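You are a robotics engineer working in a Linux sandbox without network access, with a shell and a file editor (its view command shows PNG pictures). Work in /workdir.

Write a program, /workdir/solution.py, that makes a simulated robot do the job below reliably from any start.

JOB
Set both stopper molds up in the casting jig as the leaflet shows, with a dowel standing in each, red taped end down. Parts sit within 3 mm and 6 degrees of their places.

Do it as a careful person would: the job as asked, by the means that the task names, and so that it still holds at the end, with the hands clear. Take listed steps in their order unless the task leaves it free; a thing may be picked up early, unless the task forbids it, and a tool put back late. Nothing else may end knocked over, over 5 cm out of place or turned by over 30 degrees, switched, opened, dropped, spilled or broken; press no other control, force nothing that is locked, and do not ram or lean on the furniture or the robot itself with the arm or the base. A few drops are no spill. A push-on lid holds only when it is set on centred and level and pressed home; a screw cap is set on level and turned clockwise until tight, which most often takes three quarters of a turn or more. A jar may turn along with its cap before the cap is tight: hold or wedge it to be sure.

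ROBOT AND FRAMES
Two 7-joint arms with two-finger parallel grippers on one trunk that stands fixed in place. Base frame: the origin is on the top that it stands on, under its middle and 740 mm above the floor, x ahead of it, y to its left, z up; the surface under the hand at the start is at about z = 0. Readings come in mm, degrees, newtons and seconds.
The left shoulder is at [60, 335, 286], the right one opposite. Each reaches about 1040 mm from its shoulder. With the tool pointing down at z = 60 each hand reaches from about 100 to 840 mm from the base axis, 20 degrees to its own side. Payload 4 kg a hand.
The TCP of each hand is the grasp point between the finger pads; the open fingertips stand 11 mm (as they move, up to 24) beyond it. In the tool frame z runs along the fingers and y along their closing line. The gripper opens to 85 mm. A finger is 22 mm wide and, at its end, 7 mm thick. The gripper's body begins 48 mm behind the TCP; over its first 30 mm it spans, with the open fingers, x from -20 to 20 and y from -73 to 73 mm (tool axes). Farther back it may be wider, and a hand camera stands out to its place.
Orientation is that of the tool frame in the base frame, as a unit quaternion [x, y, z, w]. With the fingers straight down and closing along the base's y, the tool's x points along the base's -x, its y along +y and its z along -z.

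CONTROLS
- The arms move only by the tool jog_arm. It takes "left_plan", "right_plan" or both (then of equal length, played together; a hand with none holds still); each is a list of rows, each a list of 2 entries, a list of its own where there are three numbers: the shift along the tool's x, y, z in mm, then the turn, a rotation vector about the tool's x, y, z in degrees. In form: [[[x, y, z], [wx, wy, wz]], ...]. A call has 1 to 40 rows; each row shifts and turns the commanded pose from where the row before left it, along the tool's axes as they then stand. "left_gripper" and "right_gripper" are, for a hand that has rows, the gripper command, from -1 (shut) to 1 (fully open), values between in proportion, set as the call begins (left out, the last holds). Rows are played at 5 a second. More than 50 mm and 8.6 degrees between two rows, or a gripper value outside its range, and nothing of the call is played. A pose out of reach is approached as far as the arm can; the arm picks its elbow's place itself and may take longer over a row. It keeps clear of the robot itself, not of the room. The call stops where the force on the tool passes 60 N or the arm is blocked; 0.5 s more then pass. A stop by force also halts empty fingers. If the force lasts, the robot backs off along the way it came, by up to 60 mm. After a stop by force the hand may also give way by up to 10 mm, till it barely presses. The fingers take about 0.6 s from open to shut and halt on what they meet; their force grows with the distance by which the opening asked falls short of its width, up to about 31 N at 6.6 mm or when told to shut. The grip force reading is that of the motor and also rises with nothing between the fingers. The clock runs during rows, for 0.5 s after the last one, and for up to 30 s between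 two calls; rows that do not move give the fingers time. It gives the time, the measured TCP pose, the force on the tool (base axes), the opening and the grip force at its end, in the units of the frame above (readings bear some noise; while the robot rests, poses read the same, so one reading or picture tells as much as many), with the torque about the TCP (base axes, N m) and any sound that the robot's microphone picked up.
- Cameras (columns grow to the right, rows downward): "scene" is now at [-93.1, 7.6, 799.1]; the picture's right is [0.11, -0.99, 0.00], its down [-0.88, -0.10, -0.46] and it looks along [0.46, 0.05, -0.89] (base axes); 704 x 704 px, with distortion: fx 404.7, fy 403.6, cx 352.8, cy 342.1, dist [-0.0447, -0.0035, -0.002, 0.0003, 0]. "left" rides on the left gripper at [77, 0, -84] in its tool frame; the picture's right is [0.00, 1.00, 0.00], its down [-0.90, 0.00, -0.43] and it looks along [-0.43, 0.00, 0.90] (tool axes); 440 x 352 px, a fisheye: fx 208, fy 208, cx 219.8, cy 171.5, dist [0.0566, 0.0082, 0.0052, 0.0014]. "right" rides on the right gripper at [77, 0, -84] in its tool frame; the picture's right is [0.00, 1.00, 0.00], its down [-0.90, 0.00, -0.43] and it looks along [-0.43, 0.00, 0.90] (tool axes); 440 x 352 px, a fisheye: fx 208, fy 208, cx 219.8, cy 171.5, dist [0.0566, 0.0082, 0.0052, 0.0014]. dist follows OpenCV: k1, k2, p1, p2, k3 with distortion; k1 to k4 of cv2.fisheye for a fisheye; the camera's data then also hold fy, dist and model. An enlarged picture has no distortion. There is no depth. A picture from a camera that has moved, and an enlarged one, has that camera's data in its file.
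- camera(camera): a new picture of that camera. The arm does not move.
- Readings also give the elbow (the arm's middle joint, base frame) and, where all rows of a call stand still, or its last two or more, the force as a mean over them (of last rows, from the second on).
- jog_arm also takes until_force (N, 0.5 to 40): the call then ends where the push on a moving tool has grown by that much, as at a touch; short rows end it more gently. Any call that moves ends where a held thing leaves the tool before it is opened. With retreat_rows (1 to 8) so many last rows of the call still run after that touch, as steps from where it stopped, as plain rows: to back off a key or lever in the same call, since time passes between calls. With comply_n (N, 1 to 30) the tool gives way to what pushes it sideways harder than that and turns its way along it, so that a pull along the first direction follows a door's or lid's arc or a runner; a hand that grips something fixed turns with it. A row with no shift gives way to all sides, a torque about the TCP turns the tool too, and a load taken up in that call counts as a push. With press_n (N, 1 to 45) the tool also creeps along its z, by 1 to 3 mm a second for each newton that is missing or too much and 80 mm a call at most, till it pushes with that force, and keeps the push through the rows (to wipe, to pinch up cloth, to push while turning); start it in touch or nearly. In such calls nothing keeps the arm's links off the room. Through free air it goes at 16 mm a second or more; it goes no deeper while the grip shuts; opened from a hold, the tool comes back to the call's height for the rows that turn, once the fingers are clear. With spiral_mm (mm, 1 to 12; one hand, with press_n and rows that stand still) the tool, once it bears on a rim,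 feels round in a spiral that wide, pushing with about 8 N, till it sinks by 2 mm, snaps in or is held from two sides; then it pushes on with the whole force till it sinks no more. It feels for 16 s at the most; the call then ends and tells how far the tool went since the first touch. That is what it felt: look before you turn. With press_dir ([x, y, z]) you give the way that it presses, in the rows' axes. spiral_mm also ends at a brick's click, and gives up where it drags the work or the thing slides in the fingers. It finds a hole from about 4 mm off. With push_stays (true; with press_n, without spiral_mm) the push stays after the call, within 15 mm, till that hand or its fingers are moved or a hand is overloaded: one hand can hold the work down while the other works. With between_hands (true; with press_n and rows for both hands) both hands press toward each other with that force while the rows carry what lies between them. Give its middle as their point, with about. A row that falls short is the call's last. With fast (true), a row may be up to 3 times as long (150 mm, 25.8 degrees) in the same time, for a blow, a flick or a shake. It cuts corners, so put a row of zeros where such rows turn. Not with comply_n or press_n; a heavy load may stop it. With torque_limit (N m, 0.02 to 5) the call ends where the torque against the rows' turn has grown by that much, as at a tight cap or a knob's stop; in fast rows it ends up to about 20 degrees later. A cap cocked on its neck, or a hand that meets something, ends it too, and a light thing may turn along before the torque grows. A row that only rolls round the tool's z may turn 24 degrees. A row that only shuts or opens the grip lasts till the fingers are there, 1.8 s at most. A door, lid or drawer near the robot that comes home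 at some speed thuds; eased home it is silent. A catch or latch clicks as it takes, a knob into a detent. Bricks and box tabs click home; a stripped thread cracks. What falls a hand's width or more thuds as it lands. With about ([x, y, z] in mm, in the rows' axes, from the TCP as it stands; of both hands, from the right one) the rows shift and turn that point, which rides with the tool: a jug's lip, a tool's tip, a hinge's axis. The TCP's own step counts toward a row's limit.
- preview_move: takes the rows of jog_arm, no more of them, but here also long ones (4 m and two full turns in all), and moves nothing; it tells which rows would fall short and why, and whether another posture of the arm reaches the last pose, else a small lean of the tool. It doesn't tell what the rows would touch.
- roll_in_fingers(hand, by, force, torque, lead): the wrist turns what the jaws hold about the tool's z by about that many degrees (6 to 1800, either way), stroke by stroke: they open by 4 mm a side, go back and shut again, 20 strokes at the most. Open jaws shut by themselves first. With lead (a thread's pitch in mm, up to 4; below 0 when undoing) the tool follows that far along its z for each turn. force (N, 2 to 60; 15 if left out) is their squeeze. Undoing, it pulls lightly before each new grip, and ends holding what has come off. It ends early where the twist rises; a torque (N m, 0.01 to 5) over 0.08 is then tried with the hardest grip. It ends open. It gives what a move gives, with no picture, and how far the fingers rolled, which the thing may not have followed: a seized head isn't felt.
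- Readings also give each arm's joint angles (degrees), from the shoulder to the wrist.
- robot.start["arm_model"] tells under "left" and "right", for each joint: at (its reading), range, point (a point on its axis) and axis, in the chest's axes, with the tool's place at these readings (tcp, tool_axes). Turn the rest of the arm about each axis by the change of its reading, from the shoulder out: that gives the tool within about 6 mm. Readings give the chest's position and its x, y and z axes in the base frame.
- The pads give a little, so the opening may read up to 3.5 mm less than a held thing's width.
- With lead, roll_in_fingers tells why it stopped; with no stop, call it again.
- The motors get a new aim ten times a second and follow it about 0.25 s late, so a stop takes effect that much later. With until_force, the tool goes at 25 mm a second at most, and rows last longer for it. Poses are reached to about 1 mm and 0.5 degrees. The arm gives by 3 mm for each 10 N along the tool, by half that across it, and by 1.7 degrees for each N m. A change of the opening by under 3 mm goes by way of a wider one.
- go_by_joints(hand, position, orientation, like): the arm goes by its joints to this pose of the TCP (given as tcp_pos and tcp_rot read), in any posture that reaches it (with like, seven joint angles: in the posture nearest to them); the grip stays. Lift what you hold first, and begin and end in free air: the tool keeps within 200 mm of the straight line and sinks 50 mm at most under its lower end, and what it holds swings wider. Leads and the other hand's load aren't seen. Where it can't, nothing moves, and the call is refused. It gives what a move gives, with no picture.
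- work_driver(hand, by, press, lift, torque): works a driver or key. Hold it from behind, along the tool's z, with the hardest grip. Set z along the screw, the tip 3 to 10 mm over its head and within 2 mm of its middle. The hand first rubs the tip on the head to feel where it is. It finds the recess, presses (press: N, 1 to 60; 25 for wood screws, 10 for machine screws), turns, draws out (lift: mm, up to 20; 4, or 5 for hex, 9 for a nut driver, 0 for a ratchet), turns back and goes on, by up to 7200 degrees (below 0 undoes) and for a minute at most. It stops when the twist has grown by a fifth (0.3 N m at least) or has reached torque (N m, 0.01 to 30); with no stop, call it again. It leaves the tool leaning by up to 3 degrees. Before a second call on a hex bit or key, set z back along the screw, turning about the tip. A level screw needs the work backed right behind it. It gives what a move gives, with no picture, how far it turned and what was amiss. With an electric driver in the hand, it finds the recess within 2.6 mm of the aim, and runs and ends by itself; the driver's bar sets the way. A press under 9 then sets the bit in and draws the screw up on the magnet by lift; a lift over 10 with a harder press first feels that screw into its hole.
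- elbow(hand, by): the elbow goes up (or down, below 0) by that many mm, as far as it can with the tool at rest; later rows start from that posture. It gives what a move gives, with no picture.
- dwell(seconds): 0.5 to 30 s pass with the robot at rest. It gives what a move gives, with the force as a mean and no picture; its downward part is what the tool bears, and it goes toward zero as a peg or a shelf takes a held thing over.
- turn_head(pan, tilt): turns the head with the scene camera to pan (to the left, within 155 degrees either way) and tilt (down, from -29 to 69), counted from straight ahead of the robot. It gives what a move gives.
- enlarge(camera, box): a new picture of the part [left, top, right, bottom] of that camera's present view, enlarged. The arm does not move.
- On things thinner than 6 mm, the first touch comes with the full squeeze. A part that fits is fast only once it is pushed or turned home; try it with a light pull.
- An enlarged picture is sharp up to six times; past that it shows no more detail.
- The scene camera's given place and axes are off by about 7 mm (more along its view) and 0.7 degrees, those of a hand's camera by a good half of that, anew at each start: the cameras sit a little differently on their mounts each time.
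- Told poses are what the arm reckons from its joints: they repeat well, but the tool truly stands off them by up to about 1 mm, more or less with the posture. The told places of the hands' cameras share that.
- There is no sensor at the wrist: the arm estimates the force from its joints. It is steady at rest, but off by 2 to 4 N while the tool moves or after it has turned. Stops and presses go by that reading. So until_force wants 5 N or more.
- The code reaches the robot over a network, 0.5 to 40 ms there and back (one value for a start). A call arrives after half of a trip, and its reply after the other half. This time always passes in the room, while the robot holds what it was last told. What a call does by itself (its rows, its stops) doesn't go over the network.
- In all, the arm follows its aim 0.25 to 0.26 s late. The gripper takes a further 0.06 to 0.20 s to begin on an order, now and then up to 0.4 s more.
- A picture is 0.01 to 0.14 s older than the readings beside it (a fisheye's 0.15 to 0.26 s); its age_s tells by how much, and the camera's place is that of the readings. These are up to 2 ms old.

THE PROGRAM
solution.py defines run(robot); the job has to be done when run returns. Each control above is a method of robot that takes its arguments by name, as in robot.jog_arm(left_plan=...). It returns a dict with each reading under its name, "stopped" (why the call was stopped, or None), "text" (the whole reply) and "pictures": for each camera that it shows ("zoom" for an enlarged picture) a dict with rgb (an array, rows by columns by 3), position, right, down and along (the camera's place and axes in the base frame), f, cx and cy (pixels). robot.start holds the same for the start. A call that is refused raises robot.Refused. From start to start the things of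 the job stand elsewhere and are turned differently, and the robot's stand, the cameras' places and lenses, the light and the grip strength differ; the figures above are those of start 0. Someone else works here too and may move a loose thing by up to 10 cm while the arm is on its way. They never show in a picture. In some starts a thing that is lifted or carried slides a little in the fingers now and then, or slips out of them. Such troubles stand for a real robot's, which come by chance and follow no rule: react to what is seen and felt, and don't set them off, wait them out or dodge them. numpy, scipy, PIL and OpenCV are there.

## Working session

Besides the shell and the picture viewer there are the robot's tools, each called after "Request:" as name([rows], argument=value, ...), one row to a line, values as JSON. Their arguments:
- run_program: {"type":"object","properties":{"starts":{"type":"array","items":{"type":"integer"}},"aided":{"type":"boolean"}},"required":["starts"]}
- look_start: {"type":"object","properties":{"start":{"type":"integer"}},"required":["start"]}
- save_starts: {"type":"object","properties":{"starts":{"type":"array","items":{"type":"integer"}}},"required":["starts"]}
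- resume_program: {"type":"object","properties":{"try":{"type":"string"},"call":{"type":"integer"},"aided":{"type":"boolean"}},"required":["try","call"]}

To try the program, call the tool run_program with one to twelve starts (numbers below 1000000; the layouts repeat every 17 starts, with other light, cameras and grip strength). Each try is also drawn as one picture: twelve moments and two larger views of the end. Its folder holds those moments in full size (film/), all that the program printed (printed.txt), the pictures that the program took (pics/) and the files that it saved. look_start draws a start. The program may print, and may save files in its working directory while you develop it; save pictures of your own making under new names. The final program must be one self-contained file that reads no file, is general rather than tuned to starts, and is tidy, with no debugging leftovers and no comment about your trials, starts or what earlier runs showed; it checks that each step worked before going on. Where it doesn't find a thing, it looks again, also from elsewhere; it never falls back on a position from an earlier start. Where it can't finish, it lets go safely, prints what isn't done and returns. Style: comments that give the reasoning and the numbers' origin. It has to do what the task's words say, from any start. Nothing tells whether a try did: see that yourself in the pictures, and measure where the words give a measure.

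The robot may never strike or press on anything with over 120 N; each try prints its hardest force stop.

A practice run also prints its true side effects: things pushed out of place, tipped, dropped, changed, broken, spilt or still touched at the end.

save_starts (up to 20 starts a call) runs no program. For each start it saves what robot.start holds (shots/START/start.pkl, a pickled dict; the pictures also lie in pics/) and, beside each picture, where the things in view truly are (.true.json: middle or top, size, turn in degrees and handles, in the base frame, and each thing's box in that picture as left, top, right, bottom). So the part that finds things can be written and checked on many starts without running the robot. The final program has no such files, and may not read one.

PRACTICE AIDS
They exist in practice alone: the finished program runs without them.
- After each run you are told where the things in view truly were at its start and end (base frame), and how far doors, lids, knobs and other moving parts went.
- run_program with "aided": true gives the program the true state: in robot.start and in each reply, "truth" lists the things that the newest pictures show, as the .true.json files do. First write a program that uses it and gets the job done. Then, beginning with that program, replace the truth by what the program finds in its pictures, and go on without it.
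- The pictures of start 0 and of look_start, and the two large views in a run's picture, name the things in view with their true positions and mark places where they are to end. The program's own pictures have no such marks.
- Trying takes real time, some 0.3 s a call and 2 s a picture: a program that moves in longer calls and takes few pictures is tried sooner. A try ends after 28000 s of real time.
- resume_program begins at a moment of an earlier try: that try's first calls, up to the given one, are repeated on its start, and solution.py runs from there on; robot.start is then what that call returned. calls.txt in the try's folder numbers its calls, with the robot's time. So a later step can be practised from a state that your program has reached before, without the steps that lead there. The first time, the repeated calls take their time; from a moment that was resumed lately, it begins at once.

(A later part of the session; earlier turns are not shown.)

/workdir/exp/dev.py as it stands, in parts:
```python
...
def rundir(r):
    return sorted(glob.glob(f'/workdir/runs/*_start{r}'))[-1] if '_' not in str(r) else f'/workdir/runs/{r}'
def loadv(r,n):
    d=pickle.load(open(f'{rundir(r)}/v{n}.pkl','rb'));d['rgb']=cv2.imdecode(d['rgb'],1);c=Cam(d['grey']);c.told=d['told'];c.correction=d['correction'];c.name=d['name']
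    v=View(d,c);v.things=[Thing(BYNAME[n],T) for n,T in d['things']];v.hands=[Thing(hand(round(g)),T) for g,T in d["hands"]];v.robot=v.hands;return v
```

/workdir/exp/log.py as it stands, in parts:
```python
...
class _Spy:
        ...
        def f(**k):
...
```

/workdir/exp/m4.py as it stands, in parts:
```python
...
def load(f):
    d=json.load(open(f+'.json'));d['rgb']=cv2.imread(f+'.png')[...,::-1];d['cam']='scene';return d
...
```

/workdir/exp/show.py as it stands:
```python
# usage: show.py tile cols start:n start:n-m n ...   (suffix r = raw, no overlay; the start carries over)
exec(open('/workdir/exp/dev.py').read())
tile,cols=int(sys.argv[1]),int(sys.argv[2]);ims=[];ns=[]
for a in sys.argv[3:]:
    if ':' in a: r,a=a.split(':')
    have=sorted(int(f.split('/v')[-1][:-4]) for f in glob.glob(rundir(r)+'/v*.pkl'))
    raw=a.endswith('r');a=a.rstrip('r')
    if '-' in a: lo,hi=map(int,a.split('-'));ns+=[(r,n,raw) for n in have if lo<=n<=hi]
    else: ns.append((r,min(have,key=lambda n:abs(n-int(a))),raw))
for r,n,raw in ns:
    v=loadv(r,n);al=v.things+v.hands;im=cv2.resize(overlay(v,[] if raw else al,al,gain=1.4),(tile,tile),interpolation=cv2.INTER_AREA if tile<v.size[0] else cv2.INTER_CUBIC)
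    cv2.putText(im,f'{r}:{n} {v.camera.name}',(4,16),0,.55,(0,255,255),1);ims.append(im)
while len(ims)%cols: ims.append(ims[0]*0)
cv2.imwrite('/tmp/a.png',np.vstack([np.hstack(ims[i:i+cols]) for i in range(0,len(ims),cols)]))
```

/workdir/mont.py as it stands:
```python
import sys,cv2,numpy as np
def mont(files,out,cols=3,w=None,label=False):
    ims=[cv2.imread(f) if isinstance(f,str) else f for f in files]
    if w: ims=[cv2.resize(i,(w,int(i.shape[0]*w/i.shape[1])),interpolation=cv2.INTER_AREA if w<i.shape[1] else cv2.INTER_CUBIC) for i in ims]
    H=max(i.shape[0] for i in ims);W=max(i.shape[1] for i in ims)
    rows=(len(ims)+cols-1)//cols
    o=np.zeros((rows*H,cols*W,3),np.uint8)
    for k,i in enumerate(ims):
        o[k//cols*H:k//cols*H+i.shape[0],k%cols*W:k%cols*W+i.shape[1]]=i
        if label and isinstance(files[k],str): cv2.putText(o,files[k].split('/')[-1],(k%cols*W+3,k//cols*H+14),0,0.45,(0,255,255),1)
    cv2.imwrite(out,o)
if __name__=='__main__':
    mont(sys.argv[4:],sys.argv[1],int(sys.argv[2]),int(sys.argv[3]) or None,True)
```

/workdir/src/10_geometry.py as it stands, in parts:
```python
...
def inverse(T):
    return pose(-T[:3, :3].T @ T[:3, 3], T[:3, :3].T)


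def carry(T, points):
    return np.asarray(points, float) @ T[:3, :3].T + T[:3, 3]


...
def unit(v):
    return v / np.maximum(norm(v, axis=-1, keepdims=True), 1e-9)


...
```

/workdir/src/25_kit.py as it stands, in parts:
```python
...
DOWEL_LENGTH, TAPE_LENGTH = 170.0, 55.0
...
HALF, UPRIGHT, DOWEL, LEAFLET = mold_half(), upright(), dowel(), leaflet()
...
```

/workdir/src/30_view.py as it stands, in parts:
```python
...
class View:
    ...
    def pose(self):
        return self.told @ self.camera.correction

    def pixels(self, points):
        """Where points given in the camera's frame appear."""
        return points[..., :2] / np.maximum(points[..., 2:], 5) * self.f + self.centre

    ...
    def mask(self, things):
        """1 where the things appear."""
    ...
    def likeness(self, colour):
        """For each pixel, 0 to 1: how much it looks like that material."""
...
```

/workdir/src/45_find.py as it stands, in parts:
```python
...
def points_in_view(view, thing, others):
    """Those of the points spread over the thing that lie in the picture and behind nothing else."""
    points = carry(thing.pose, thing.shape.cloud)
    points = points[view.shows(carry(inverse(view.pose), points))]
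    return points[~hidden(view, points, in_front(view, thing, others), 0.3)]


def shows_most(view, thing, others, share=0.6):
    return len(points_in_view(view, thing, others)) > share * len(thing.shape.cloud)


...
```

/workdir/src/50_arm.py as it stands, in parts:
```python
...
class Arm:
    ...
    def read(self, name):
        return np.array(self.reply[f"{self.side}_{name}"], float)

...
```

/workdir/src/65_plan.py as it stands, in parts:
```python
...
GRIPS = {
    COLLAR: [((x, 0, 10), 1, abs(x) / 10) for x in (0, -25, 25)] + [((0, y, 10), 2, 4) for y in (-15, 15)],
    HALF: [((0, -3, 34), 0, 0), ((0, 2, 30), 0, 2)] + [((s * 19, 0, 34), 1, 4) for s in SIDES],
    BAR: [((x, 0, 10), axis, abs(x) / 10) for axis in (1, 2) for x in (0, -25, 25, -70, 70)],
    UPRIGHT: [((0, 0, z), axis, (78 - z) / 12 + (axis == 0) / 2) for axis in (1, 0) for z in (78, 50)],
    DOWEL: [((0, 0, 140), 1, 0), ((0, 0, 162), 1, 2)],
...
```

```bash
cd /workdir && for s in 5 7 8 9 15; do echo "== $s"; grep -n "in place?\|  placed\|doubtful" runs/021_start$s/log.txt | cut -c1-150 | awk '{ $1=$1; print }' | head -50; done
```

```text
== 5
61:138s #91 in place? <mold half [246.2 127.8 33.1] yaw 89.7 up [-0 0 1]> q0.95 f0.70 e236 [0.74 0.15]
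64:144s #95 doubtful <dowel [249.3 -135.6 88.0] yaw -90.2 up [-0 -0 1]> <dowel [249.9 -135.2 88.1] yaw -90.2 up [-0 -0.01 1]> q1.00 f0.85 e16
97:223s #139 doubtful <mold half [248.8 128.2 25.2] yaw 89.8 up [0 -0 1]> <mold half [250.5 129.5 23.9] yaw 90.1 up [0 0 1]> q0.85 f0.84 e73
170:456s #265 doubtful <dowel [249.4 -135.6 88.0] yaw -90.2 up [-0 -0 1]> <dowel [249.9 -135.2 88.1] yaw -90.2 up [-0 -0.01 1]> q1.00 f0.87 e16
242:665s #386 doubtful <dowel [249.3 -135.6 88.0] yaw -90.2 up [-0 -0 1]> <dowel [249.9 -135.2 88.1] yaw -90.2 up [-0 -0.01 1]> q1.00 f0.87 e16
315:873s #511 doubtful <dowel [249.3 -135.6 88.0] yaw -90.2 up [-0 -0 1]> <dowel [249.9 -135.2 88.1] yaw -90.2 up [-0 -0.01 1]> q1.00 f0.85 e16
358:992s #580 doubtful <dowel [249.4 -135.6 88.0] yaw -90.2 up [-0 -0 1]> <dowel [249.9 -135.2 88.1] yaw -90.2 up [-0 -0.01 1]> q1.00 f0.85 e16
390:1090s #628 doubtful <dowel [249.4 -135.6 88.0] yaw -90.2 up [-0 -0 1]> <dowel [249.9 -135.2 88.1] yaw -90.2 up [-0 -0.01 1]> q1.00 f0.85 e16
== 7
64:116s #94 in place? <mold half [347.5 29.0 33.2] yaw 90.3 up [-0 0 1]> q0.93 f0.95 e283 [1.05 0.3]
78:169s #127 in place? <mold half [347.9 -67.7 33.3] yaw 90.4 up [-0 0 1]> q0.88 f0.89 e270 [0.94 0.26]
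98:229s #174 in place? <mold half [324.1 28.6 33.9] yaw -89.6 up [-0 -0.01 1]> q0.95 f0.80 e199 [1.57 0.57]
114:291s #218 in place? <mold half [324.8 -67.9 33.7] yaw -90.1 up [0 -0 1]> q0.96 f0.89 e222 [1.18 0.39]
127:339s #253 in place? <collar [335.8 -19.73 34.1] yaw -89.7 up [0 0 1]> q1.00 f0.97 e258 [0.35 0.25]
140:375s #282 in place? <upright [334.9 98.4 73.1] yaw -89.9 up [-0 0.01 1]> q0.96 f1.00 e246 [1.34 0.36]
145:391s #289 doubtful <dowel [352.6 -315.2 88.4] yaw -89.8 up [-0 -0 1]> <dowel [349.0 -315.6 90.1] yaw -90.2 up [0.01 -0 1]> q0.99 f0.49 e115
155:432s #305 placed <mold half [347.0 28.6 33.2] yaw 90.3 up [0 0.01 1]> q0.97 f0.99 e83 [0.69 0.26]
156:432s #306 placed <mold half [347.4 -67.8 33.3] yaw 90.3 up [-0 0 1]> q0.99 f0.96 e82 [0.51 0.24]
157:432s #307 placed <mold half [323.7 28.4 34.0] yaw -89.7 up [0 -0.02 1]> q0.89 f0.99 e85 [0.48 0.37]
158:432s #308 placed <mold half [324.5 -68.4 33.6] yaw -90.5 up [0.03 -0.01 1]> q0.97 f0.94 e87 [0.62 1.96]
159:432s #309 placed <collar [335.3 -19.75 34.5] yaw -89.7 up [0 0 1]> q0.99 f1.00 e158 [0.63 0.1]
160:432s #310 placed <upright [334.5 98.2 73.1] yaw -90.0 up [0 -0 1]> q0.95 f1.00 e120 [0.53 0.46]
171:453s #327 placed <mold half [347.0 28.5 33.3] yaw 90.4 up [0 0.01 1]> q0.99 f0.99 e84 [0.69 0.27]
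172:453s #328 placed <mold half [347.4 -67.8 33.3] yaw 90.3 up [-0.01 0 1]> q0.99 f0.97 e82 [0.5 0.24]
173:453s #329 placed <mold half [323.7 28.4 34.1] yaw -89.8 up [0 -0.01 1]> q0.90 f0.99 e86 [0.48 0.32]
174:453s #330 placed <mold half [324.5 -68.3 33.6] yaw -90.5 up [0.03 -0.01 1]> q0.97 f0.94 e88 [0.55 1.8]
175:453s #331 placed <collar [335.3 -19.75 34.5] yaw -89.7 up [0 0 1]> q0.99 f1.00 e158 [0.64 0.1]
176:453s #332 placed <upright [334.5 98.2 73.1] yaw -90.1 up [0 -0 1]> q0.95 f1.00 e122 [0.53 0.47]
186:476s #348 placed <mold half [347.0 28.6 33.3] yaw 90.3 up [0 0.01 1]> q0.99 f0.99 e84 [0.7 0.27]
187:476s #349 placed <mold half [347.4 -67.7 33.3] yaw 90.3 up [-0 0 1]> q0.99 f0.96 e83 [0.47 0.15]
188:476s #350 placed <mold half [323.7 28.3 34.1] yaw -89.7 up [0 -0.02 1]> q0.90 f0.99 e87 [0.49 0.34]
189:476s #351 placed <mold half [324.6 -68.3 33.6] yaw -90.5 up [0.03 -0.01 1]> q0.99 f0.94 e88 [0.55 1.78]
190:476s #352 placed <collar [335.3 -19.75 34.4] yaw -89.7 up [0 0 1]> q0.99 f1.00 e157 [0.62 0.1]
191:476s #353 placed <upright [334.5 98.2 73.1] yaw -90.0 up [0 -0 1]> q0.95 f1.00 e120 [0.53 0.45]
201:498s #369 placed <mold half [347.0 28.5 33.3] yaw 90.3 up [0 0.01 1]> q0.99 f0.99 e84 [0.69 0.24]
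202:498s #370 placed <mold half [347.4 -67.7 33.3] yaw 90.4 up [-0 0 1]> q0.97 f0.96 e81 [0.5 0.16]
203:498s #371 placed <mold half [323.7 28.4 34.1] yaw -89.7 up [0 -0.02 1]> q0.90 f0.99 e87 [0.48 0.34]
204:498s #372 placed <mold half [324.5 -68.4 33.6] yaw -90.6 up [0.03 -0.01 1]> q0.99 f0.94 e90 [0.63 2]
205:498s #373 placed <collar [335.3 -19.75 34.5] yaw -89.7 up [0 0 1]> q0.99 f1.00 e158 [0.63 0.11]
206:498s #374 placed <upright [334.5 98.2 73.1] yaw -90.0 up [0 -0 1]> q0.96 f1.00 e122 [0.53 0.43]
212:506s #381 doubtful <dowel [352.6 -315.2 88.4] yaw -89.8 up [0 -0 1]> <dowel [350.3 -316.2 88.9] yaw -89.6 up [-0 0 1]> q0.97 f0.82 e91
223:537s #408 in place? <upright [336.4 -137.2 72.2] yaw -89.7 up [0 0 1]> q0.98 f0.99 e282 [0.53 0.3]
237:590s #439 in place? <bridge bar [336.2 -19.47 120.3] yaw -89.9 up [-0 0.01 1]> q0.97 f0.99 e410 [0.34 0.84]
241:598s #444 doubtful <dowel [352.5 -234.9 88.3] yaw -89.8 up [0 -0 1]> <dowel [350.8 -235.1 89.4] yaw -90.2 up [-0 0 1]> q0.95 f0.28 e73
250:612s #453 placed <mold half [346.8 28.5 33.1] yaw 89.5 up [0 0 1]> q0.96 f0.99 e43 [0.95 0.84]
251:612s #454 placed <mold half [347.3 -67.9 33.0] yaw 90.3 up [-0 0.01 1]> q0.55 f0.99 e35 [0.7 0.53]
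252:612s #455 placed <mold half [323.8 28.3 34.2] yaw -89.8 up [0 -0.01 1]> q0.91 f0.98 e88 [0.56 0.41]
253:612s #456 placed <mold half [324.5 -68.3 33.7] yaw -90.4 up [0.03 -0.01 1]> q0.99 f0.96 e87 [0.58 1.8]
254:612s #457 placed <collar [335.6 -19.67 34.4] yaw -89.7 up [-0 0.02 1]> q0.98 f1.00 e163 [0.44 0.67]
255:612s #458 placed <upright [334.8 98.4 73.2] yaw -89.8 up [0 0 1]> q0.91 f0.99 e61 [0.15 0.13]
256:612s #459 placed <upright [336.1 -137.2 72.3] yaw -89.8 up [-0 -0 1]> q0.98 f0.99 e66 [0.34 0.33]
257:612s #460 placed <bridge bar [336.1 -19.35 119.9] yaw -89.9 up [0 0.01 1]> q1.00 f1.00 e304 [0.43 0.06]
262:622s #467 doubtful <dowel [352.5 -234.9 88.3] yaw -89.8 up [0 -0 1]> <dowel [350.7 -235.9 89.4] yaw -90.0 up [-0 0 1]> q0.94 f0.33 e77
271:632s #476 placed <mold half [346.8 28.5 33.1] yaw 89.9 up [-0 -0.01 1]> q1.00 f0.99 e47 [0.89 0.82]
272:632s #477 placed <mold half [347.3 -67.9 33.2] yaw 90.5 up [-0.01 -0 1]> q0.65 f0.99 e36 [0.7 0.42]
273:632s #478 placed <mold half [323.8 28.3 34.2] yaw -89.7 up [0 -0.01 1]> q0.92 f0.95 e88 [0.54 0.17]
274:632s #479 placed <mold half [324.5 -68.4 33.7] yaw -90.5 up [0.03 -0.01 1]> q0.97 f0.96 e88 [0.64 1.95]
275:632s #480 placed <collar [335.6 -19.73 34.4] yaw -89.7 up [-0 0.02 1]> q0.97 f1.00 e159 [0.43 0.71]
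276:632s #481 placed <upright [334.8 98.3 73.2] yaw -89.8 up [0 0 1]> q0.95 f0.99 e66 [0.18 0.21]
== 8
97:151s #95 in place? <mold half [297.1 28.3 33.2] yaw 90.0 up [0 0 1]> q0.86 f0.96 e239 [0.81 0.2]
115:212s #134 in place? <mold half [297.0 -67.3 33.2] yaw 89.9 up [-0 0 1]> q0.91 f0.84 e255 [0.98 0.21]
130:260s #171 in place? <mold half [273.9 28.4 33.9] yaw -90.1 up [-0 -0 1]> q0.92 f0.79 e220 [1.46 0.23]
145:302s #205 in place? <mold half [273.8 -67.7 34.0] yaw -90.1 up [-0 -0.01 1]> q0.93 f0.89 e220 [1.4 0.31]
162:366s #237 in place? <collar [284.3 -19.25 34.5] yaw 89.8 up [-0.01 -0.01 1]> q0.95 f0.95 e306 [1.38 0.43]
178:417s #276 in place? <upright [285.3 98.3 73.2] yaw -90.2 up [-0 0 1]> q0.98 f1.00 e262 [1.34 0.19]
182:425s #281 doubtful <dowel [301.1 -315.6 87.7] yaw -90.0 up [-0 -0 1]> <dowel [300.5 -316.0 88.0] yaw -90.0 up [0.01 0 1]> q0.98 f0.88 e38
198:463s #317 in place? <upright [284.8 -137.5 72.5] yaw 89.8 up [0 0 1]> q0.98 f0.98 e241 [0.75 0.2]
211:507s #345 in place? <bridge bar [285.8 -19.74 120.4] yaw -90.2 up [-0 0.01 1]> q1.00 f0.99 e419 [0.51 0.56]
215:515s #350 doubtful <dowel [301.3 -235.4 87.8] yaw -90.0 up [-0 -0 1]> <dowel [300.4 -235.4 89.1] yaw -90.5 up [0 -0 1]> q0.95 f0.73 e76
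224:531s #359 placed <mold half [295.9 28.3 32.9] yaw 90.4 up [0.01 0.01 1]> q0.70 f0.99 e31 [1.3 0.61]
225:531s #360 placed <mold half [296.0 -67.8 32.9] yaw 90.0 up [0 0.01 1]> q0.34 f0.99 e35 [1.14 0.31]
226:531s #361 placed <mold half [273.2 28.1 34.0] yaw -89.9 up [-0 -0.02 1]> q0.87 f0.99 e92 [0.76 0.93]
227:531s #362 placed <mold half [273.0 -68.4 33.9] yaw -90.6 up [0.03 -0.02 1]> q0.88 f0.97 e93 [1.01 1.8]
228:531s #363 placed <collar [284.7 -19.31 34.0] yaw 89.8 up [-0 -0.01 1]> q0.85 f1.00 e147 [0.62 0.49]
229:531s #364 placed <upright [285.0 97.9 73.3] yaw -89.9 up [-0 -0 1]> q0.83 f0.99 e61 [0.48 0.44]
230:531s #365 placed <upright [284.8 -137.6 72.7] yaw 89.7 up [0 0 1]> q0.80 f0.99 e58 [0.25 0.13]
231:531s #366 placed <bridge bar [285.9 -19.84 119.9] yaw -90.2 up [-0 0.01 1]> q1.00 f1.00 e303 [0.59 0.14]
247:573s #385 doubtful <dowel [300.4 -316.2 88.6] yaw -90.0 up [-0 0 1]> <dowel [301.0 -315.1 89.6] yaw -89.7 up [-0 0 1]> q0.99 f0.44 e80
248:573s #386 doubtful <dowel [301.3 -235.4 87.8] yaw -90.0 up [-0 -0 1]> <dowel [300.5 -234.9 89.2] yaw -89.9 up [-0 -0 1]> q0.81 f0.29 e34
259:595s #397 placed <mold half [296.0 28.4 32.9] yaw 90.2 up [0.01 0.01 1]> q0.70 f0.99 e32 [1.17 0.52]
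260:595s #398 placed <mold half [273.2 28.1 34.0] yaw -89.8 up [-0 -0.02 1]> q0.87 f0.99 e92 [0.75 0.93]
261:595s #399 placed <mold half [273.5 -68.0 34.2] yaw -90.2 up [0.01 0 1]> q0.86 f0.95 e89 [0.48 0.52]
262:595s #400 placed <collar [284.3 -19.3 33.9] yaw 89.8 up [-0 0 1]> q1.00 f0.99 e148 [0.57 0.42]
263:595s #401 placed <upright [285.1 97.9 73.4] yaw -90.0 up [-0 0 1]> q0.79 f0.99 e59 [0.39 0.29]
264:595s #402 placed <upright [284.8 -137.6 72.7] yaw 89.8 up [0 0 1]> q0.80 f0.99 e58 [0.26 0.14]
265:595s #403 placed <bridge bar [285.9 -19.83 119.9] yaw -90.2 up [-0 0.01 1]> q1.00 f1.00 e303 [0.59 0.17]
266:595s #404 placed <mold half [295.4 -67.8 33.9] yaw 89.9 up [-0 0.01 1]> q0.35 f0.99 e33 [0.12 0.26]
272:605s #411 doubtful <dowel [301.3 -235.4 87.8] yaw -90.0 up [-0 -0 1]> <dowel [300.9 -235.3 89.2] yaw -89.8 up [-0 0 1]> q0.98 f0.41 e78
273:605s #411 doubtful <dowel [301.1 -315.6 87.7] yaw -90.0 up [-0 -0 1]> <dowel [300.4 -315.8 87.7] yaw -90.1 up [-0 0 1]> q0.90 f0.85 e23
283:617s #421 placed <mold half [296.0 28.4 33.0] yaw 90.3 up [0 0 1]> q0.70 f0.99 e32 [1.17 0.45]
284:617s #422 placed <mold half [273.2 28.0 34.0] yaw -90.0 up [0 -0.02 1]> q0.89 f0.99 e94 [0.77 0.91]
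285:617s #423 placed <mold half [273.0 -68.0 34.0] yaw -90.2 up [0.01 -0.02 1]> q0.86 f0.95 e90 [0.8 0.92]
286:617s #424 placed <collar [284.3 -19.29 33.9] yaw 89.9 up [-0 0 1]> q1.00 f1.00 e149 [0.59 0.42]
287:617s #425 placed <upright [285.1 97.9 73.3] yaw -90.0 up [-0 -0 1]> q0.72 f0.99 e56 [0.4 0.25]
288:617s #426 placed <upright [284.7 -137.6 72.7] yaw 89.7 up [0 0.01 1]> q0.78 f0.99 e59 [0.26 0.25]
289:617s #427 placed <bridge bar [285.9 -19.83 119.9] yaw -90.2 up [-0 0.01 1]> q1.00 f1.00 e303 [0.57 0.15]
290:617s #428 placed <mold half [295.4 -67.7 34.0] yaw 90.2 up [0 0.01 1]> q0.40 f0.99 e31 [0.2 0.24]
295:629s #435 doubtful <dowel [301.3 -235.4 87.8] yaw -90.0 up [-0 -0 1]> <dowel [301.1 -235.5 89.4] yaw -89.6 up [-0 0 1]> q0.96 f0.41 e78
304:642s #444 placed <mold half [296.0 28.4 33.0] yaw 90.2 up [0 0.01 1]> q0.70 f0.99 e34 [1.14 0.39]
305:642s #445 placed <mold half [273.2 28.0 34.0] yaw -90.0 up [0 -0.02 1]> q0.90 f0.98 e94 [0.78 0.93]
306:642s #446 placed <mold half [273.5 -67.9 34.3] yaw -90.1 up [0 0 1]> q0.84 f0.96 e88 [0.45 0.56]
307:642s #447 placed <collar [284.5 -19.29 34.0] yaw 89.9 up [-0 -0.01 1]> q0.99 f1.00 e153 [0.55 0.12]
308:642s #448 placed <upright [285.1 98.0 73.4] yaw -90.0 up [-0 0 1]> q0.77 f0.99 e59 [0.4 0.24]
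309:642s #449 placed <upright [284.7 -137.6 72.7] yaw 89.8 up [0 0.01 1]> q0.87 f0.99 e63 [0.25 0.25]
310:642s #450 placed <bridge bar [285.9 -19.84 119.9] yaw -90.2 up [-0 0.01 1]> q1.00 f1.00 e303 [0.58 0.15]
311:642s #451 placed <mold half [295.4 -67.8 33.9] yaw 89.8 up [-0 0.01 1]> q0.35 f0.99 e31 [0.16 0.38]
316:652s #457 doubtful <dowel [301.3 -235.4 87.8] yaw -90.0 up [-0 -0 1]> <dowel [301.2 -235.0 89.2] yaw -90.3 up [-0 -0 1]> q0.95 f0.46 e76
325:677s #466 placed <mold half [296.0 28.3 33.0] yaw 90.1 up [0 0.01 1]> q0.75 f0.99 e31 [1.11 0.22]
326:677s #467 placed <mold half [273.2 28.0 34.0] yaw -90.0 up [0 -0.02 1]> q0.87 f0.99 e92 [0.77 0.92]
== 9
91:185s #124 in place? <mold half [296.2 78.0 33.5] yaw 89.8 up [-0 -0 1]> q0.86 f0.95 e272 [0.93 0.22]
100:222s #141 placed <mold half [296.0 78.0 33.5] yaw 90.0 up [0 -0 1]> q0.83 f0.84 e103 [0.26 0.27]
115:272s #174 in place? <mold half [296.5 -18.01 33.4] yaw 90.1 up [-0 -0.01 1]> q0.88 f0.93 e226 [1.04 0.36]
133:345s #214 in place? <mold half [273.9 78.0 33.3] yaw -90.0 up [0 -0.02 1]> q0.96 f0.96 e233 [0.38 1.24]
148:395s #240 placed <mold half [296.1 77.5 33.5] yaw 90.0 up [-0 0.01 1]> q0.63 f0.92 e56 [0.49 0.52]
149:395s #241 placed <mold half [296.2 -18.14 33.5] yaw 90.0 up [-0 0 1]> q0.85 f0.91 e100 [0.36 0.47]
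150:395s #242 placed <mold half [273.5 78.0 33.3] yaw -90.0 up [-0.01 -0.02 1]> q0.87 f0.85 e82 [0.46 0.51]
165:439s #271 placed <mold half [296.1 77.4 33.5] yaw 89.9 up [-0 0.01 1]> q0.75 f0.92 e65 [0.59 0.42]
166:439s #272 placed <mold half [296.0 -17.69 33.8] yaw 90.4 up [0.02 0 1]> q0.89 f0.90 e109 [0.74 1.19]
167:439s #273 placed <mold half [273.4 78.0 33.2] yaw -89.9 up [-0.01 -0.03 1]> q0.89 f0.84 e81 [0.49 0.57]
184:494s #308 in place? <mold half [273.3 -17.78 33.6] yaw -89.9 up [-0 0 1]> q0.95 f0.98 e177 [1.12 0.18]
223:596s #357 in place? <collar [284.8 30.1 34.0] yaw 91.0 up [0 -0 1]> q1.00 f0.97 e262 [0.13 0.92]
236:624s #378 placed <mold half [295.5 78.0 33.3] yaw 90.6 up [-0 0 1]> q0.77 f0.97 e56 [0.77 0.83]
237:624s #379 placed <mold half [296.0 -17.88 33.6] yaw 90.1 up [-0 0.01 1]> q0.96 f1.00 e65 [0.49 0.8]
238:624s #380 placed <mold half [272.9 77.8 33.1] yaw -89.2 up [-0 -0.02 1]> q0.89 f0.96 e78 [1.01 0.93]
239:624s #381 placed <mold half [273.5 -17.74 34.0] yaw -89.7 up [-0.01 -0.02 1]> q0.84 f0.97 e82 [0.43 1.5]
240:624s #382 placed <collar [284.5 29.9 34.3] yaw 91.1 up [0.01 -0.01 1]> q1.00 f0.99 e156 [0.47 0.35]
246:634s #388 doubtful <dowel [300.4 -185.4 88.6] yaw -89.9 up [0 -0 1]> <dowel [300.0 -185.3 88.3] yaw -89.8 up [-0 0 1]> q0.98 f0.42 e73
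260:674s #418 in place? <upright [284.3 147.8 72.8] yaw -90.4 up [-0 0 1]> q0.93 f0.99 e219 [0.85 0.49]
263:685s #424 placed <mold half [295.5 78.1 33.4] yaw 90.6 up [-0.01 0 1]> q0.79 f0.96 e57 [0.79 0.83]
264:685s #425 placed <mold half [296.0 -17.88 33.6] yaw 90.0 up [-0 0.01 1]> q0.96 f1.00 e65 [0.51 0.87]
265:685s #426 placed <mold half [272.9 77.9 33.1] yaw -89.2 up [-0.01 -0.02 1]> q0.89 f0.96 e77 [1 0.94]
266:685s #427 placed <mold half [273.5 -17.84 33.9] yaw -89.8 up [-0.01 -0.02 1]> q0.86 f0.95 e83 [0.41 1.46]
267:685s #428 placed <collar [284.5 29.9 34.3] yaw 91.1 up [0.01 -0.01 1]> q1.00 f0.99 e156 [0.48 0.37]
268:685s #429 placed <upright [283.7 147.4 72.6] yaw -90.3 up [0 -0.01 1]> q0.93 f1.00 e113 [0.82 0.68]
282:732s #464 in place? <upright [284.6 -87.7 72.8] yaw -90.3 up [0 0 1]> q0.98 f0.98 e222 [0.97 0.41]
295:781s #498 in place? <bridge bar [284.7 29.7 120.6] yaw -90.1 up [-0 0.01 1]> q0.98 f0.98 e422 [0.7 0.71]
299:797s #504 doubtful <dowel [300.4 -185.4 88.6] yaw -89.9 up [0 -0 1]> <dowel [300.4 -184.5 88.9] yaw -90.0 up [-0 -0 1]> q0.96 f0.62 e77
308:826s #514 placed <mold half [295.4 78.0 33.2] yaw 90.3 up [0 0.01 1]> q0.25 f0.99 e26 [0.92 0.63]
309:826s #515 placed <mold half [296.0 -18.01 33.4] yaw 89.9 up [-0 0.01 1]> q0.55 f0.99 e35 [0.45 1.05]
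310:826s #516 placed <mold half [272.9 77.8 33.1] yaw -89.2 up [-0 -0.02 1]> q0.90 f0.97 e81 [1.01 0.88]
311:826s #517 placed <mold half [273.5 -17.8 34.0] yaw -89.8 up [-0.01 -0.02 1]> q0.91 f0.98 e88 [0.41 1.46]
312:826s #518 placed <collar [284.6 30.0 34.4] yaw 91.3 up [0.01 -0.01 1]> q0.83 f0.99 e129 [0.44 0.95]
313:826s #519 placed <upright [284.1 147.5 72.7] yaw -90.3 up [0 -0 1]> q0.96 f0.99 e60 [0.45 0.31]
314:826s #520 placed <upright [284.4 -87.9 72.9] yaw -90.4 up [0 -0 1]> q0.86 f0.99 e56 [0.32 0.22]
315:826s #521 placed <bridge bar [284.5 29.6 120.5] yaw -90.2 up [0 0.01 1]> q1.00 f1.00 e298 [0.25 0.27]
331:862s #539 placed <mold half [296.0 -17.95 33.4] yaw 90.0 up [-0.01 0.01 1]> q0.55 f0.99 e35 [0.48 1.11]
332:862s #540 placed <mold half [272.9 77.9 33.1] yaw -89.1 up [-0.01 -0.02 1]> q0.87 f0.97 e78 [1.03 1]
333:862s #541 placed <mold half [273.5 -17.84 34.0] yaw -89.8 up [-0.01 -0.02 1]> q0.92 f0.94 e88 [0.43 1.4]
334:862s #542 placed <collar [284.6 29.9 34.3] yaw 91.1 up [0.01 -0.01 1]> q0.83 f0.99 e127 [0.47 0.39]
335:862s #543 placed <upright [284.1 147.5 72.7] yaw -90.3 up [0 -0 1]> q1.00 f0.99 e63 [0.41 0.3]
336:862s #544 placed <upright [284.4 -87.9 72.9] yaw -90.4 up [0 -0 1]> q0.88 f0.99 e55 [0.32 0.23]
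337:862s #545 placed <bridge bar [284.5 29.6 120.5] yaw -90.2 up [0 0.01 1]> q1.00 f1.00 e298 [0.25 0.26]
== 15
63:147s #95 in place? <mold half [344.6 -72.0 33.3] yaw 89.7 up [0 0.01 1]> q0.96 f0.99 e220 [0.49 0.47]
76:200s #131 in place? <mold half [345.8 -168.1 33.3] yaw 90.0 up [0 0 1]> q0.97 f0.95 e280 [0.9 0.13]
95:245s #165 in place? <mold half [322.7 -72.0 33.6] yaw -90.1 up [-0 -0.01 1]> q0.93 f0.85 e190 [1.11 0.6]
116:318s #213 in place? <mold half [322.2 -168.0 34.2] yaw -90.0 up [0 -0.01 1]> q0.98 f0.91 e188 [1.91 0.33]
129:366s #241 in place? <collar [334.5 -120.8 34.2] yaw -89.5 up [0 0 1]> q1.00 f0.80 e219 [0.67 0.48]
143:424s #279 in place? <upright [334.3 -2.34 72.3] yaw -90.0 up [0 -0.01 1]> q0.96 f0.99 e188 [0.4 0.6]
156:471s #313 in place? <upright [334.0 -237.7 72.5] yaw -90.3 up [0 -0 1]> q0.99 f1.00 e218 [0.82 0.4]
165:505s #330 placed <mold half [344.7 -72.5 33.6] yaw 90.2 up [-0 0.01 1]> q0.99 f0.98 e80 [0.6 0.56]
166:505s #331 placed <mold half [345.4 -168.6 33.4] yaw 90.3 up [-0 0.01 1]> q0.99 f0.95 e87 [0.59 0.51]
167:505s #332 placed <mold half [322.6 -72.6 33.9] yaw -90.0 up [0.01 0 1]> q0.85 f0.94 e79 [0.67 0.75]
168:505s #333 placed <mold half [322.2 -168.6 34.3] yaw -89.9 up [0.01 -0.02 1]> q0.85 f0.93 e81 [0.67 1.03]
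169:505s #334 placed <collar [334.2 -120.9 34.2] yaw -89.6 up [0 0 1]> q1.00 f0.89 e120 [0.34 0.15]
170:505s #335 placed <upright [333.6 -2.46 72.5] yaw -90.2 up [0 -0.01 1]> q0.99 f1.00 e121 [0.68 0.37]
171:505s #336 placed <upright [333.2 -237.6 72.6] yaw -90.6 up [-0 -0.01 1]> q0.99 f1.00 e133 [0.76 0.55]
186:554s #371 in place? <bridge bar [334.0 -119.7 120.2] yaw 89.8 up [-0 -0.01 1]> q1.00 f1.00 e438 [0.58 0.58]
191:570s #378 doubtful <dowel [350.0 -335.7 88.2] yaw -90.0 up [0 -0 1]> <dowel [349.6 -335.0 89.3] yaw -90.1 up [0 -0 1]> q0.80 f0.28 e32
192:570s #379 doubtful <dowel [350.1 -415.8 88.4] yaw -90.0 up [0 -0 1]> <dowel [350.1 -414.6 89.1] yaw -89.9 up [-0 0 1]> q0.97 f0.44 e73
203:593s #390 placed <mold half [344.5 -72.3 33.4] yaw 90.4 up [0.01 0 1]> q0.55 f0.99 e35 [0.36 0.83]
204:593s #391 placed <mold half [345.2 -168.6 33.3] yaw 90.7 up [-0.01 0 1]> q0.50 f0.99 e41 [0.8 0.98]
205:593s #392 placed <mold half [322.3 -72.7 33.7] yaw -90.0 up [0.01 -0.01 1]> q0.87 f0.96 e82 [0.78 0.55]
206:593s #393 placed <mold half [322.4 -168.3 34.6] yaw -89.7 up [0 -0.01 1]> q0.82 f0.97 e83 [0.6 0.34]
207:593s #394 placed <collar [334.3 -121.0 34.2] yaw -89.5 up [-0 0.01 1]> q0.93 f0.95 e114 [0.28 0.22]
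208:593s #395 placed <upright [334.1 -2.33 72.3] yaw -90.0 up [0 -0 1]> q0.96 f0.99 e64 [0.21 0.49]
209:593s #396 placed <upright [333.5 -238.0 72.6] yaw -90.5 up [-0 -0 1]> q1.00 f0.99 e76 [0.58 0.26]
210:593s #397 placed <bridge bar [333.9 -119.9 119.9] yaw 89.8 up [-0 -0.01 1]> q1.00 f1.00 e302 [0.39 0.14]
216:602s #404 doubtful <dowel [350.0 -335.7 88.3] yaw -90.0 up [0 -0 1]> <dowel [350.5 -334.8 89.0] yaw -90.1 up [-0 0.01 1]> q0.79 f0.26 e30
217:602s #405 doubtful <dowel [350.1 -415.8 88.4] yaw -90.0 up [0 -0 1]> <dowel [350.1 -414.9 89.0] yaw -89.6 up [-0 0 1]> q1.00 f0.41 e76
228:624s #416 placed <mold half [344.6 -72.6 33.5] yaw 89.9 up [-0.01 -0 1]> q0.60 f0.99 e30 [0.71 0.78]
229:624s #417 placed <mold half [345.4 -168.5 33.3] yaw 90.2 up [-0 0 1]> q0.39 f0.99 e41 [0.64 0.24]
230:624s #418 placed <mold half [322.3 -72.6 33.8] yaw -90.0 up [0.01 -0.01 1]> q0.85 f0.98 e83 [0.73 0.43]
231:624s #419 placed <mold half [322.2 -168.5 34.3] yaw -89.9 up [0.01 -0.02 1]> q0.92 f0.96 e88 [0.55 0.83]
232:624s #420 placed <collar [334.3 -121.0 34.2] yaw -89.5 up [-0 0.01 1]> q0.96 f0.95 e115 [0.28 0.27]
233:624s #421 placed <upright [334.1 -2.36 72.3] yaw -90.0 up [0 -0 1]> q0.94 f0.99 e62 [0.24 0.48]
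234:624s #422 placed <upright [333.6 -238.0 72.7] yaw -90.5 up [0 -0 1]> q1.00 f0.99 e75 [0.58 0.29]
235:624s #423 placed <bridge bar [333.9 -119.9 119.8] yaw 89.8 up [-0 -0.01 1]> q1.00 f1.00 e304 [0.46 0.15]
241:636s #431 doubtful <dowel [350.1 -415.8 88.4] yaw -90.0 up [0 -0 1]> <dowel [350.2 -413.7 90.0] yaw -89.9 up [-0 -0 1]> q0.90 f0.70 e72
250:668s #440 placed <mold half [344.7 -72.6 33.5] yaw 90.1 up [-0.01 -0.01 1]> q0.60 f0.99 e34 [0.72 1]
251:668s #441 placed <mold half [345.3 -168.6 33.3] yaw 90.1 up [-0 0.01 1]> q0.40 f0.99 e40 [0.73 0.46]
252:668s #442 placed <mold half [322.3 -72.7 33.6] yaw -90.0 up [0.01 -0.02 1]> q0.83 f0.97 e80 [0.82 0.68]
253:668s #443 placed <mold half [322.1 -168.6 34.3] yaw -90.0 up [0.01 -0.02 1]> q0.86 f0.95 e87 [0.63 1.19]
254:668s #444 placed <collar [334.3 -121.0 34.2] yaw -89.5 up [-0 0.01 1]> q0.96 f0.94 e110 [0.29 0.18]
255:668s #445 placed <upright [334.0 -2.34 72.3] yaw -89.9 up [0 -0 1]> q0.94 f0.99 e63 [0.26 0.42]
256:668s #446 placed <upright [333.5 -238.0 72.6] yaw -90.5 up [-0 -0 1]> q0.98 f0.99 e74 [0.59 0.31]
257:668s #447 placed <bridge bar [333.9 -119.9 119.9] yaw 89.9 up [-0 -0.01 1]> q1.00 f1.00 e302 [0.41 0.11]
262:681s #454 doubtful <dowel [350.1 -415.8 88.4] yaw -90.0 up [0 -0 1]> <dowel [350.1 -413.1 90.3] yaw -89.9 up [-0 0 1]> q0.93 f0.70 e75
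271:713s #463 placed <mold half [344.6 -72.3 33.5] yaw 90.3 up [0.01 0 1]> q0.50 f0.99 e34 [0.39 0.65]
272:713s #464 placed <mold half [345.3 -168.6 33.3] yaw 90.4 up [-0.01 0 1]> q0.40 f0.99 e42 [0.68 0.64]
273:713s #465 placed <mold half [322.3 -72.7 33.7] yaw -90.0 up [0.01 -0.01 1]> q0.88 f0.97 e83 [0.77 0.51]
274:713s #466 placed <mold half [322.4 -168.3 34.6] yaw -89.7 up [0 -0.01 1]> q0.83 f0.97 e85 [0.6 0.36]
275:713s #467 placed <collar [334.2 -120.9 34.3] yaw -89.5 up [-0 0.01 1]> q0.94 f0.95 e112 [0.34 0.27]
```

```bash
cd /workdir && cat > exp/t_fill.py <<'E'
exec(open('/workdir/exp/dev.py').read())
def log(*a): pass
def parts(view,thing,others):
    points = points_in_view(view, thing, others)
    local=carry(inverse(view.pose), points)
    uv = view.pixels(local)
    cell=4*view.f/norm(thing.middle-view.pose[:3,3])
    i=np.unique(uv//cell,axis=0,return_index=True)[1]
    u,v=uv.round().astype(int).T
    inner = cv2.erode(view.mask([thing]), None)[v, u] > 0
    ok=view.likeness(thing.shape.colour)[v,u]>0.4
    a=ok[inner].mean(); b=ok[i][inner[i]].mean()
    t=ang=n=np.nan
    if thing.shape is DOWEL:
        z=carry(inverse(thing.pose), points)[:, 2]
        tape = np.abs(z - TAPE_LENGTH / 2) < TAPE_LENGTH / 2 - 4
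        n=(inner&tape).sum()
        t=(view.likeness("red")[v,u][inner&tape]>0.4).mean() if n else np.nan
        ang=np.degrees(np.arccos(abs(unit(carry(thing.pose,[0,0,35])-view.pose[:3,3])@thing.pose[:3,2])))
    return a,b,t,ang,n
import warnings;warnings.simplefilter('ignore')
R=[]
for r in sys.argv[1:]:
    ns=sorted(int(f.split('/v')[-1][:-4]) for f in glob.glob(rundir(r)+'/v*.pkl'))
    for n in [n for n in ns if 60<n<(130 if r.endswith('t5') else 470)]:
        v=loadv(r,n)
        for t in v.things:
            if t.shape in GRIPS:
                o=[x for x in v.things if x is not t]
                if shows_most(v,t,o,0.4): R.append((r,n,v.camera.name,t.shape.name,*parts(v,t,o)))
pickle.dump(R,open('/tmp/fill_%s.pkl'%sys.argv[1],'wb'))
E
(python exp/t_fill.py 021_start5 021_start7 021_start8 & python exp/t_fill.py 021_start9 021_start15 013_start4; wait)
cat > /tmp/s.py <<'E'
import pickle,glob,numpy as np
R=sum([pickle.load(open(f,'rb')) for f in glob.glob('/tmp/fill_*.pkl')],[])
np.set_printoptions(precision=2,suppress=True)
for sh in sorted(set(r[3] for r in R)):
  for cam in ('scene','hand'):
    A=np.array([r[4:] for r in R if r[3]==sh and (r[2]=='scene')==(cam=='scene')])
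    print(sh,cam,len(A),np.nanpercentile(A[:,0],[0,2,10,50]),np.nanpercentile(A[:,1],[0,2,10,50]))
    if sh=='dowel':
        for lo in range(0,60,6):
            m=(A[:,3]>=lo)&(A[:,3]<lo+6)&(A[:,4]>3)
            if m.any(): print('   ang',lo,m.sum(),np.nanpercentile(A[m,2],[0,10,50,90]))
E
python /tmp/s.py
```

```text
bridge bar scene 164 [0.97 0.99 1.   1.  ] [0.99 0.99 1.   1.  ]
bridge bar hand 47 [0.97 0.97 0.98 1.  ] [0.98 0.98 0.99 1.  ]
collar scene 132 [0.69 0.7  0.82 1.  ] [0.73 0.76 0.82 1.  ]
collar hand 60 [0.26 0.26 0.79 0.99] [0.16 0.22 0.84 1.  ]
dowel scene 111 [0.62 0.85 0.98 1.  ] [0.72 0.81 1.   1.  ]
   ang 24 21 [0.08 0.08 0.83 0.89]
   ang 30 88 [0.1  0.43 0.83 0.89]
   ang 36 2 [0.64 0.66 0.75 0.84]
dowel hand 90 [0.74 0.81 0.9  1.  ] [0.76 0.79 0.91 1.  ]
   ang 0 7 [0. 0. 0. 0.]
   ang 6 1 [0.17 0.17 0.17 0.17]
   ang 12 33 [0.   0.12 0.21 0.46]
   ang 18 16 [0.38 0.45 0.58 0.8 ]
   ang 24 14 [0.   0.   0.49 0.65]
   ang 30 5 [0.65 0.66 0.67 0.8 ]
   ang 36 2 [0.67 0.69 0.79 0.89]
   ang 42 1 [0.84 0.84 0.84 0.84]
   ang 54 1 [0.3 0.3 0.3 0.3]
mold half scene 834 [0.36 0.59 0.86 0.99] [0.37 0.54 0.83 0.99]
mold half hand 345 [0.   0.01 0.74 0.99] [0.   0.01 0.71 0.98]
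upright scene 302 [0.97 0.99 1.   1.  ] [0.97 0.99 1.   1.  ]
upright hand 95 [0.63 0.85 0.91 1.  ] [0.66 0.88 0.92 1.  ]
```

```bash
cd /workdir && cat > /tmp/s.py <<'E'
import pickle,glob,numpy as np
R=sum([pickle.load(open(f,'rb')) for f in glob.glob('/tmp/fill_*.pkl')],[])
print(' | '.join(f"{r[0][2]}/{r[0][9:]}:{r[1]} {r[2][0]} {r[3][:3]} {r[5]:.2f}" for r in R if r[5]<0.78))
print(' | '.join(f"{r[0][2]}/{r[0][9:]}:{r[1]} {r[2][0]} t{r[6]:.2f} a{r[7]:.0f} n{r[8]}" for r in R if r[6]<0.5 and r[7]>24 and r[8]>3))
E
python /tmp/s.py
```

```text
1/9:80 r mol 0.60 | 1/9:130 r mol 0.73 | 1/9:178 r mol 0.57 | 1/9:178 r mol 0.72 | 1/9:191 r mol 0.66 | 1/9:195 r mol 0.67 | 1/9:206 r mol 0.71 | 1/9:213 r mol 0.74 | 1/9:218 r mol 0.70 | 1/9:218 r mol 0.77 | 1/9:239 s mol 0.63 | 1/9:270 s mol 0.61 | 1/9:330 l mol 0.71 | 1/9:339 l mol 0.70 | 1/9:339 l mol 0.71 | 1/9:343 l mol 0.78 | 1/9:356 l mol 0.75 | 1/9:356 l mol 0.74 | 1/9:357 s mol 0.68 | 1/9:357 s mol 0.48 | 1/9:376 s mol 0.74 | 1/9:377 s mol 0.46 | 1/9:377 s mol 0.71 | 1/9:377 s col 0.73 | 1/9:417 r mol 0.65 | 1/9:417 r mol 0.70 | 1/9:422 s mol 0.74 | 1/9:423 s mol 0.48 | 1/9:423 s mol 0.73 | 1/9:423 s col 0.74 | 1/15:231 s mol 0.76 | 1/15:235 s mol 0.37 | 1/15:240 l mol 0.74 | 1/15:241 s mol 0.60 | 1/15:241 s mol 0.55 | 1/15:262 r mol 0.75 | 1/15:328 s mol 0.72 | 1/15:329 s mol 0.49 | 1/15:370 l mol 0.00 | 1/15:370 l mol 0.01 | 1/15:370 l mol 0.00 | 1/15:370 l mol 0.01 | 1/15:370 l col 0.24 | 1/15:370 l upr 0.66 | 1/15:388 s mol 0.74 | 1/15:389 s mol 0.52 | 1/15:414 s mol 0.75 | 1/15:415 s mol 0.53 | 1/15:438 s mol 0.75 | 1/15:439 s mol 0.54 | 1/15:461 s mol 0.73 | 1/15:462 s mol 0.54 | 3/4:239 l mol 0.75 | 3/4:240 s mol 0.51 | 3/4:240 s mol 0.53 | 3/4:243 s mol 0.46 | 3/4:243 s mol 0.41 | 3/4:244 s mol 0.51 | 3/4:244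 s mol 0.41 | 3/4:245 s mol 0.56 | 3/4:245 s mol 0.58 | 3/4:249 r mol 0.71 | 3/4:249 r mol 0.76 | 3/4:253 r mol 0.73 | 3/4:253 r mol 0.64 | 3/4:280 s mol 0.54 | 3/4:280 s mol 0.58 | 3/4:284 r mol 0.74 | 3/4:284 r mol 0.78 | 3/4:288 r mol 0.73 | 3/4:288 r mol 0.66 | 3/4:290 r col 0.73 | 3/4:290 r mol 0.75 | 3/4:295 r mol 0.74 | 3/4:320 r mol 0.78 | 3/4:320 r mol 0.53 | 3/4:389 l mol 0.03 | 3/4:389 l mol 0.00 | 3/4:389 l mol 0.01 | 3/4:389 l mol 0.01 | 3/4:389 l col 0.16 | 1/7:181 l mol 0.50 | 1/7:181 l mol 0.28 | 1/7:241 s mol 0.78 | 1/7:253 s mol 0.54 | 1/7:281 l mol 0.77 | 1/7:281 l mol 0.68 | 1/7:303 s mol 0.68 | 1/7:304 s mol 0.62 | 1/7:304 s mol 0.65 | 1/7:304 s col 0.76 | 1/7:325 s mol 0.67 | 1/7:326 s mol 0.63 | 1/7:326 s mol 0.66 | 1/7:326 s col 0.77 | 1/7:346 s mol 0.67 | 1/7:347 s mol 0.63 | 1/7:347 s mol 0.66 | 1/7:347 s col 0.77 | 1/7:367 s mol 0.67 | 1/7:368 s mol 0.63 | 1/7:368 s mol 0.66 | 1/7:368 s col 0.77 | 1/7:438 l mol 0.20 | 1/7:438 l mol 0.09 | 1/7:438 l mol 0.06 | 1/7:438 l mol 0.00 | 1/7:438 l col 0.22 | 1/7:446 l dow 0.76 | 1/7:448 l dow 0.76 | 1/7:451 s mol 0.69 | 1/7:452 s dow 0.72 | 1/7:452 s mol 0.64 | 1/7:452 s mol 0.66 | 1/8:175 l mol 0.68 | 1/8:205 s mol 0.75 | 1/8:221 l mol 0.72 | 1/8:236 l mol 0.71 | 1/8:236 l mol 0.77 | 1/8:236 l mol 0.78 | 1/8:237 s mol 0.61 | 1/8:237 s mol 0.52 | 1/8:275 l mol 0.70 | 1/8:344 l mol 0.10 | 1/8:344 l mol 0.00 | 1/8:344 l mol 0.03 | 1/8:344 l mol 0.00 | 1/8:344 l col 0.24 | 1/8:357 s mol 0.78 | 1/8:357 s mol 0.68 | 1/8:358 s mol 0.57 | 1/8:358 s mol 0.60 | 1/8:395 s mol 0.77 | 1/8:395 s mol 0.67 | 1/8:396 s mol 0.58 | 1/8:396 s mol 0.59 | 1/8:419 s mol 0.78 | 1/8:419 s mol 0.67 | 1/8:420 s mol 0.57 | 1/8:420 s mol 0.59 | 1/8:442 s mol 0.78 | 1/8:442 s mol 0.67 | 1/8:443 s mol 0.57 | 1/8:443 s mol 0.57 | 1/8:464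 s mol 0.78 | 1/8:464 s mol 0.67 | 1/8:465 s mol 0.57 | 1/8:465 s mol 0.57
1/9:87 s t0.08 a30 n12 | 1/9:87 s t0.45 a32 n11 | 1/9:140 s t0.08 a30 n12 | 1/9:140 s t0.45 a32 n11 | 1/9:239 s t0.08 a30 n12 | 1/9:239 s t0.45 a32 n11 | 1/9:270 s t0.08 a30 n12 | 1/9:377 s t0.25 a30 n12 | 1/9:423 s t0.45 a32 n11 | 1/15:248 r t0.46 a28 n24 | 3/4:394 l t0.43 a25 n21 | 1/7:288 r t0.38 a25 n24 | 1/7:304 s t0.36 a33 n11 | 1/7:326 s t0.36 a33 n11 | 1/7:326 s t0.44 a36 n9 | 1/7:347 s t0.36 a33 n11 | 1/7:368 s t0.36 a33 n11 | 1/7:447 l t0.00 a24 n7 | 1/7:452 s t0.10 a35 n10 | 1/7:469 r t0.00 a25 n6 | 1/8:316 l t0.30 a57 n33 | 1/8:358 s t0.30 a33 n10 | 1/8:416 r t0.00 a25 n4 | 1/8:420 s t0.40 a33 n10 | 1/8:439 r t0.00 a25 n4 | 1/8:443 s t0.30 a33 n10 | 1/8:465 s t0.30 a33 n10
```

```bash
cd /workdir && python exp/show.py 400 4 9:80 178 213 7:181 438 447 288 8:316
```

```text
(no output)
```

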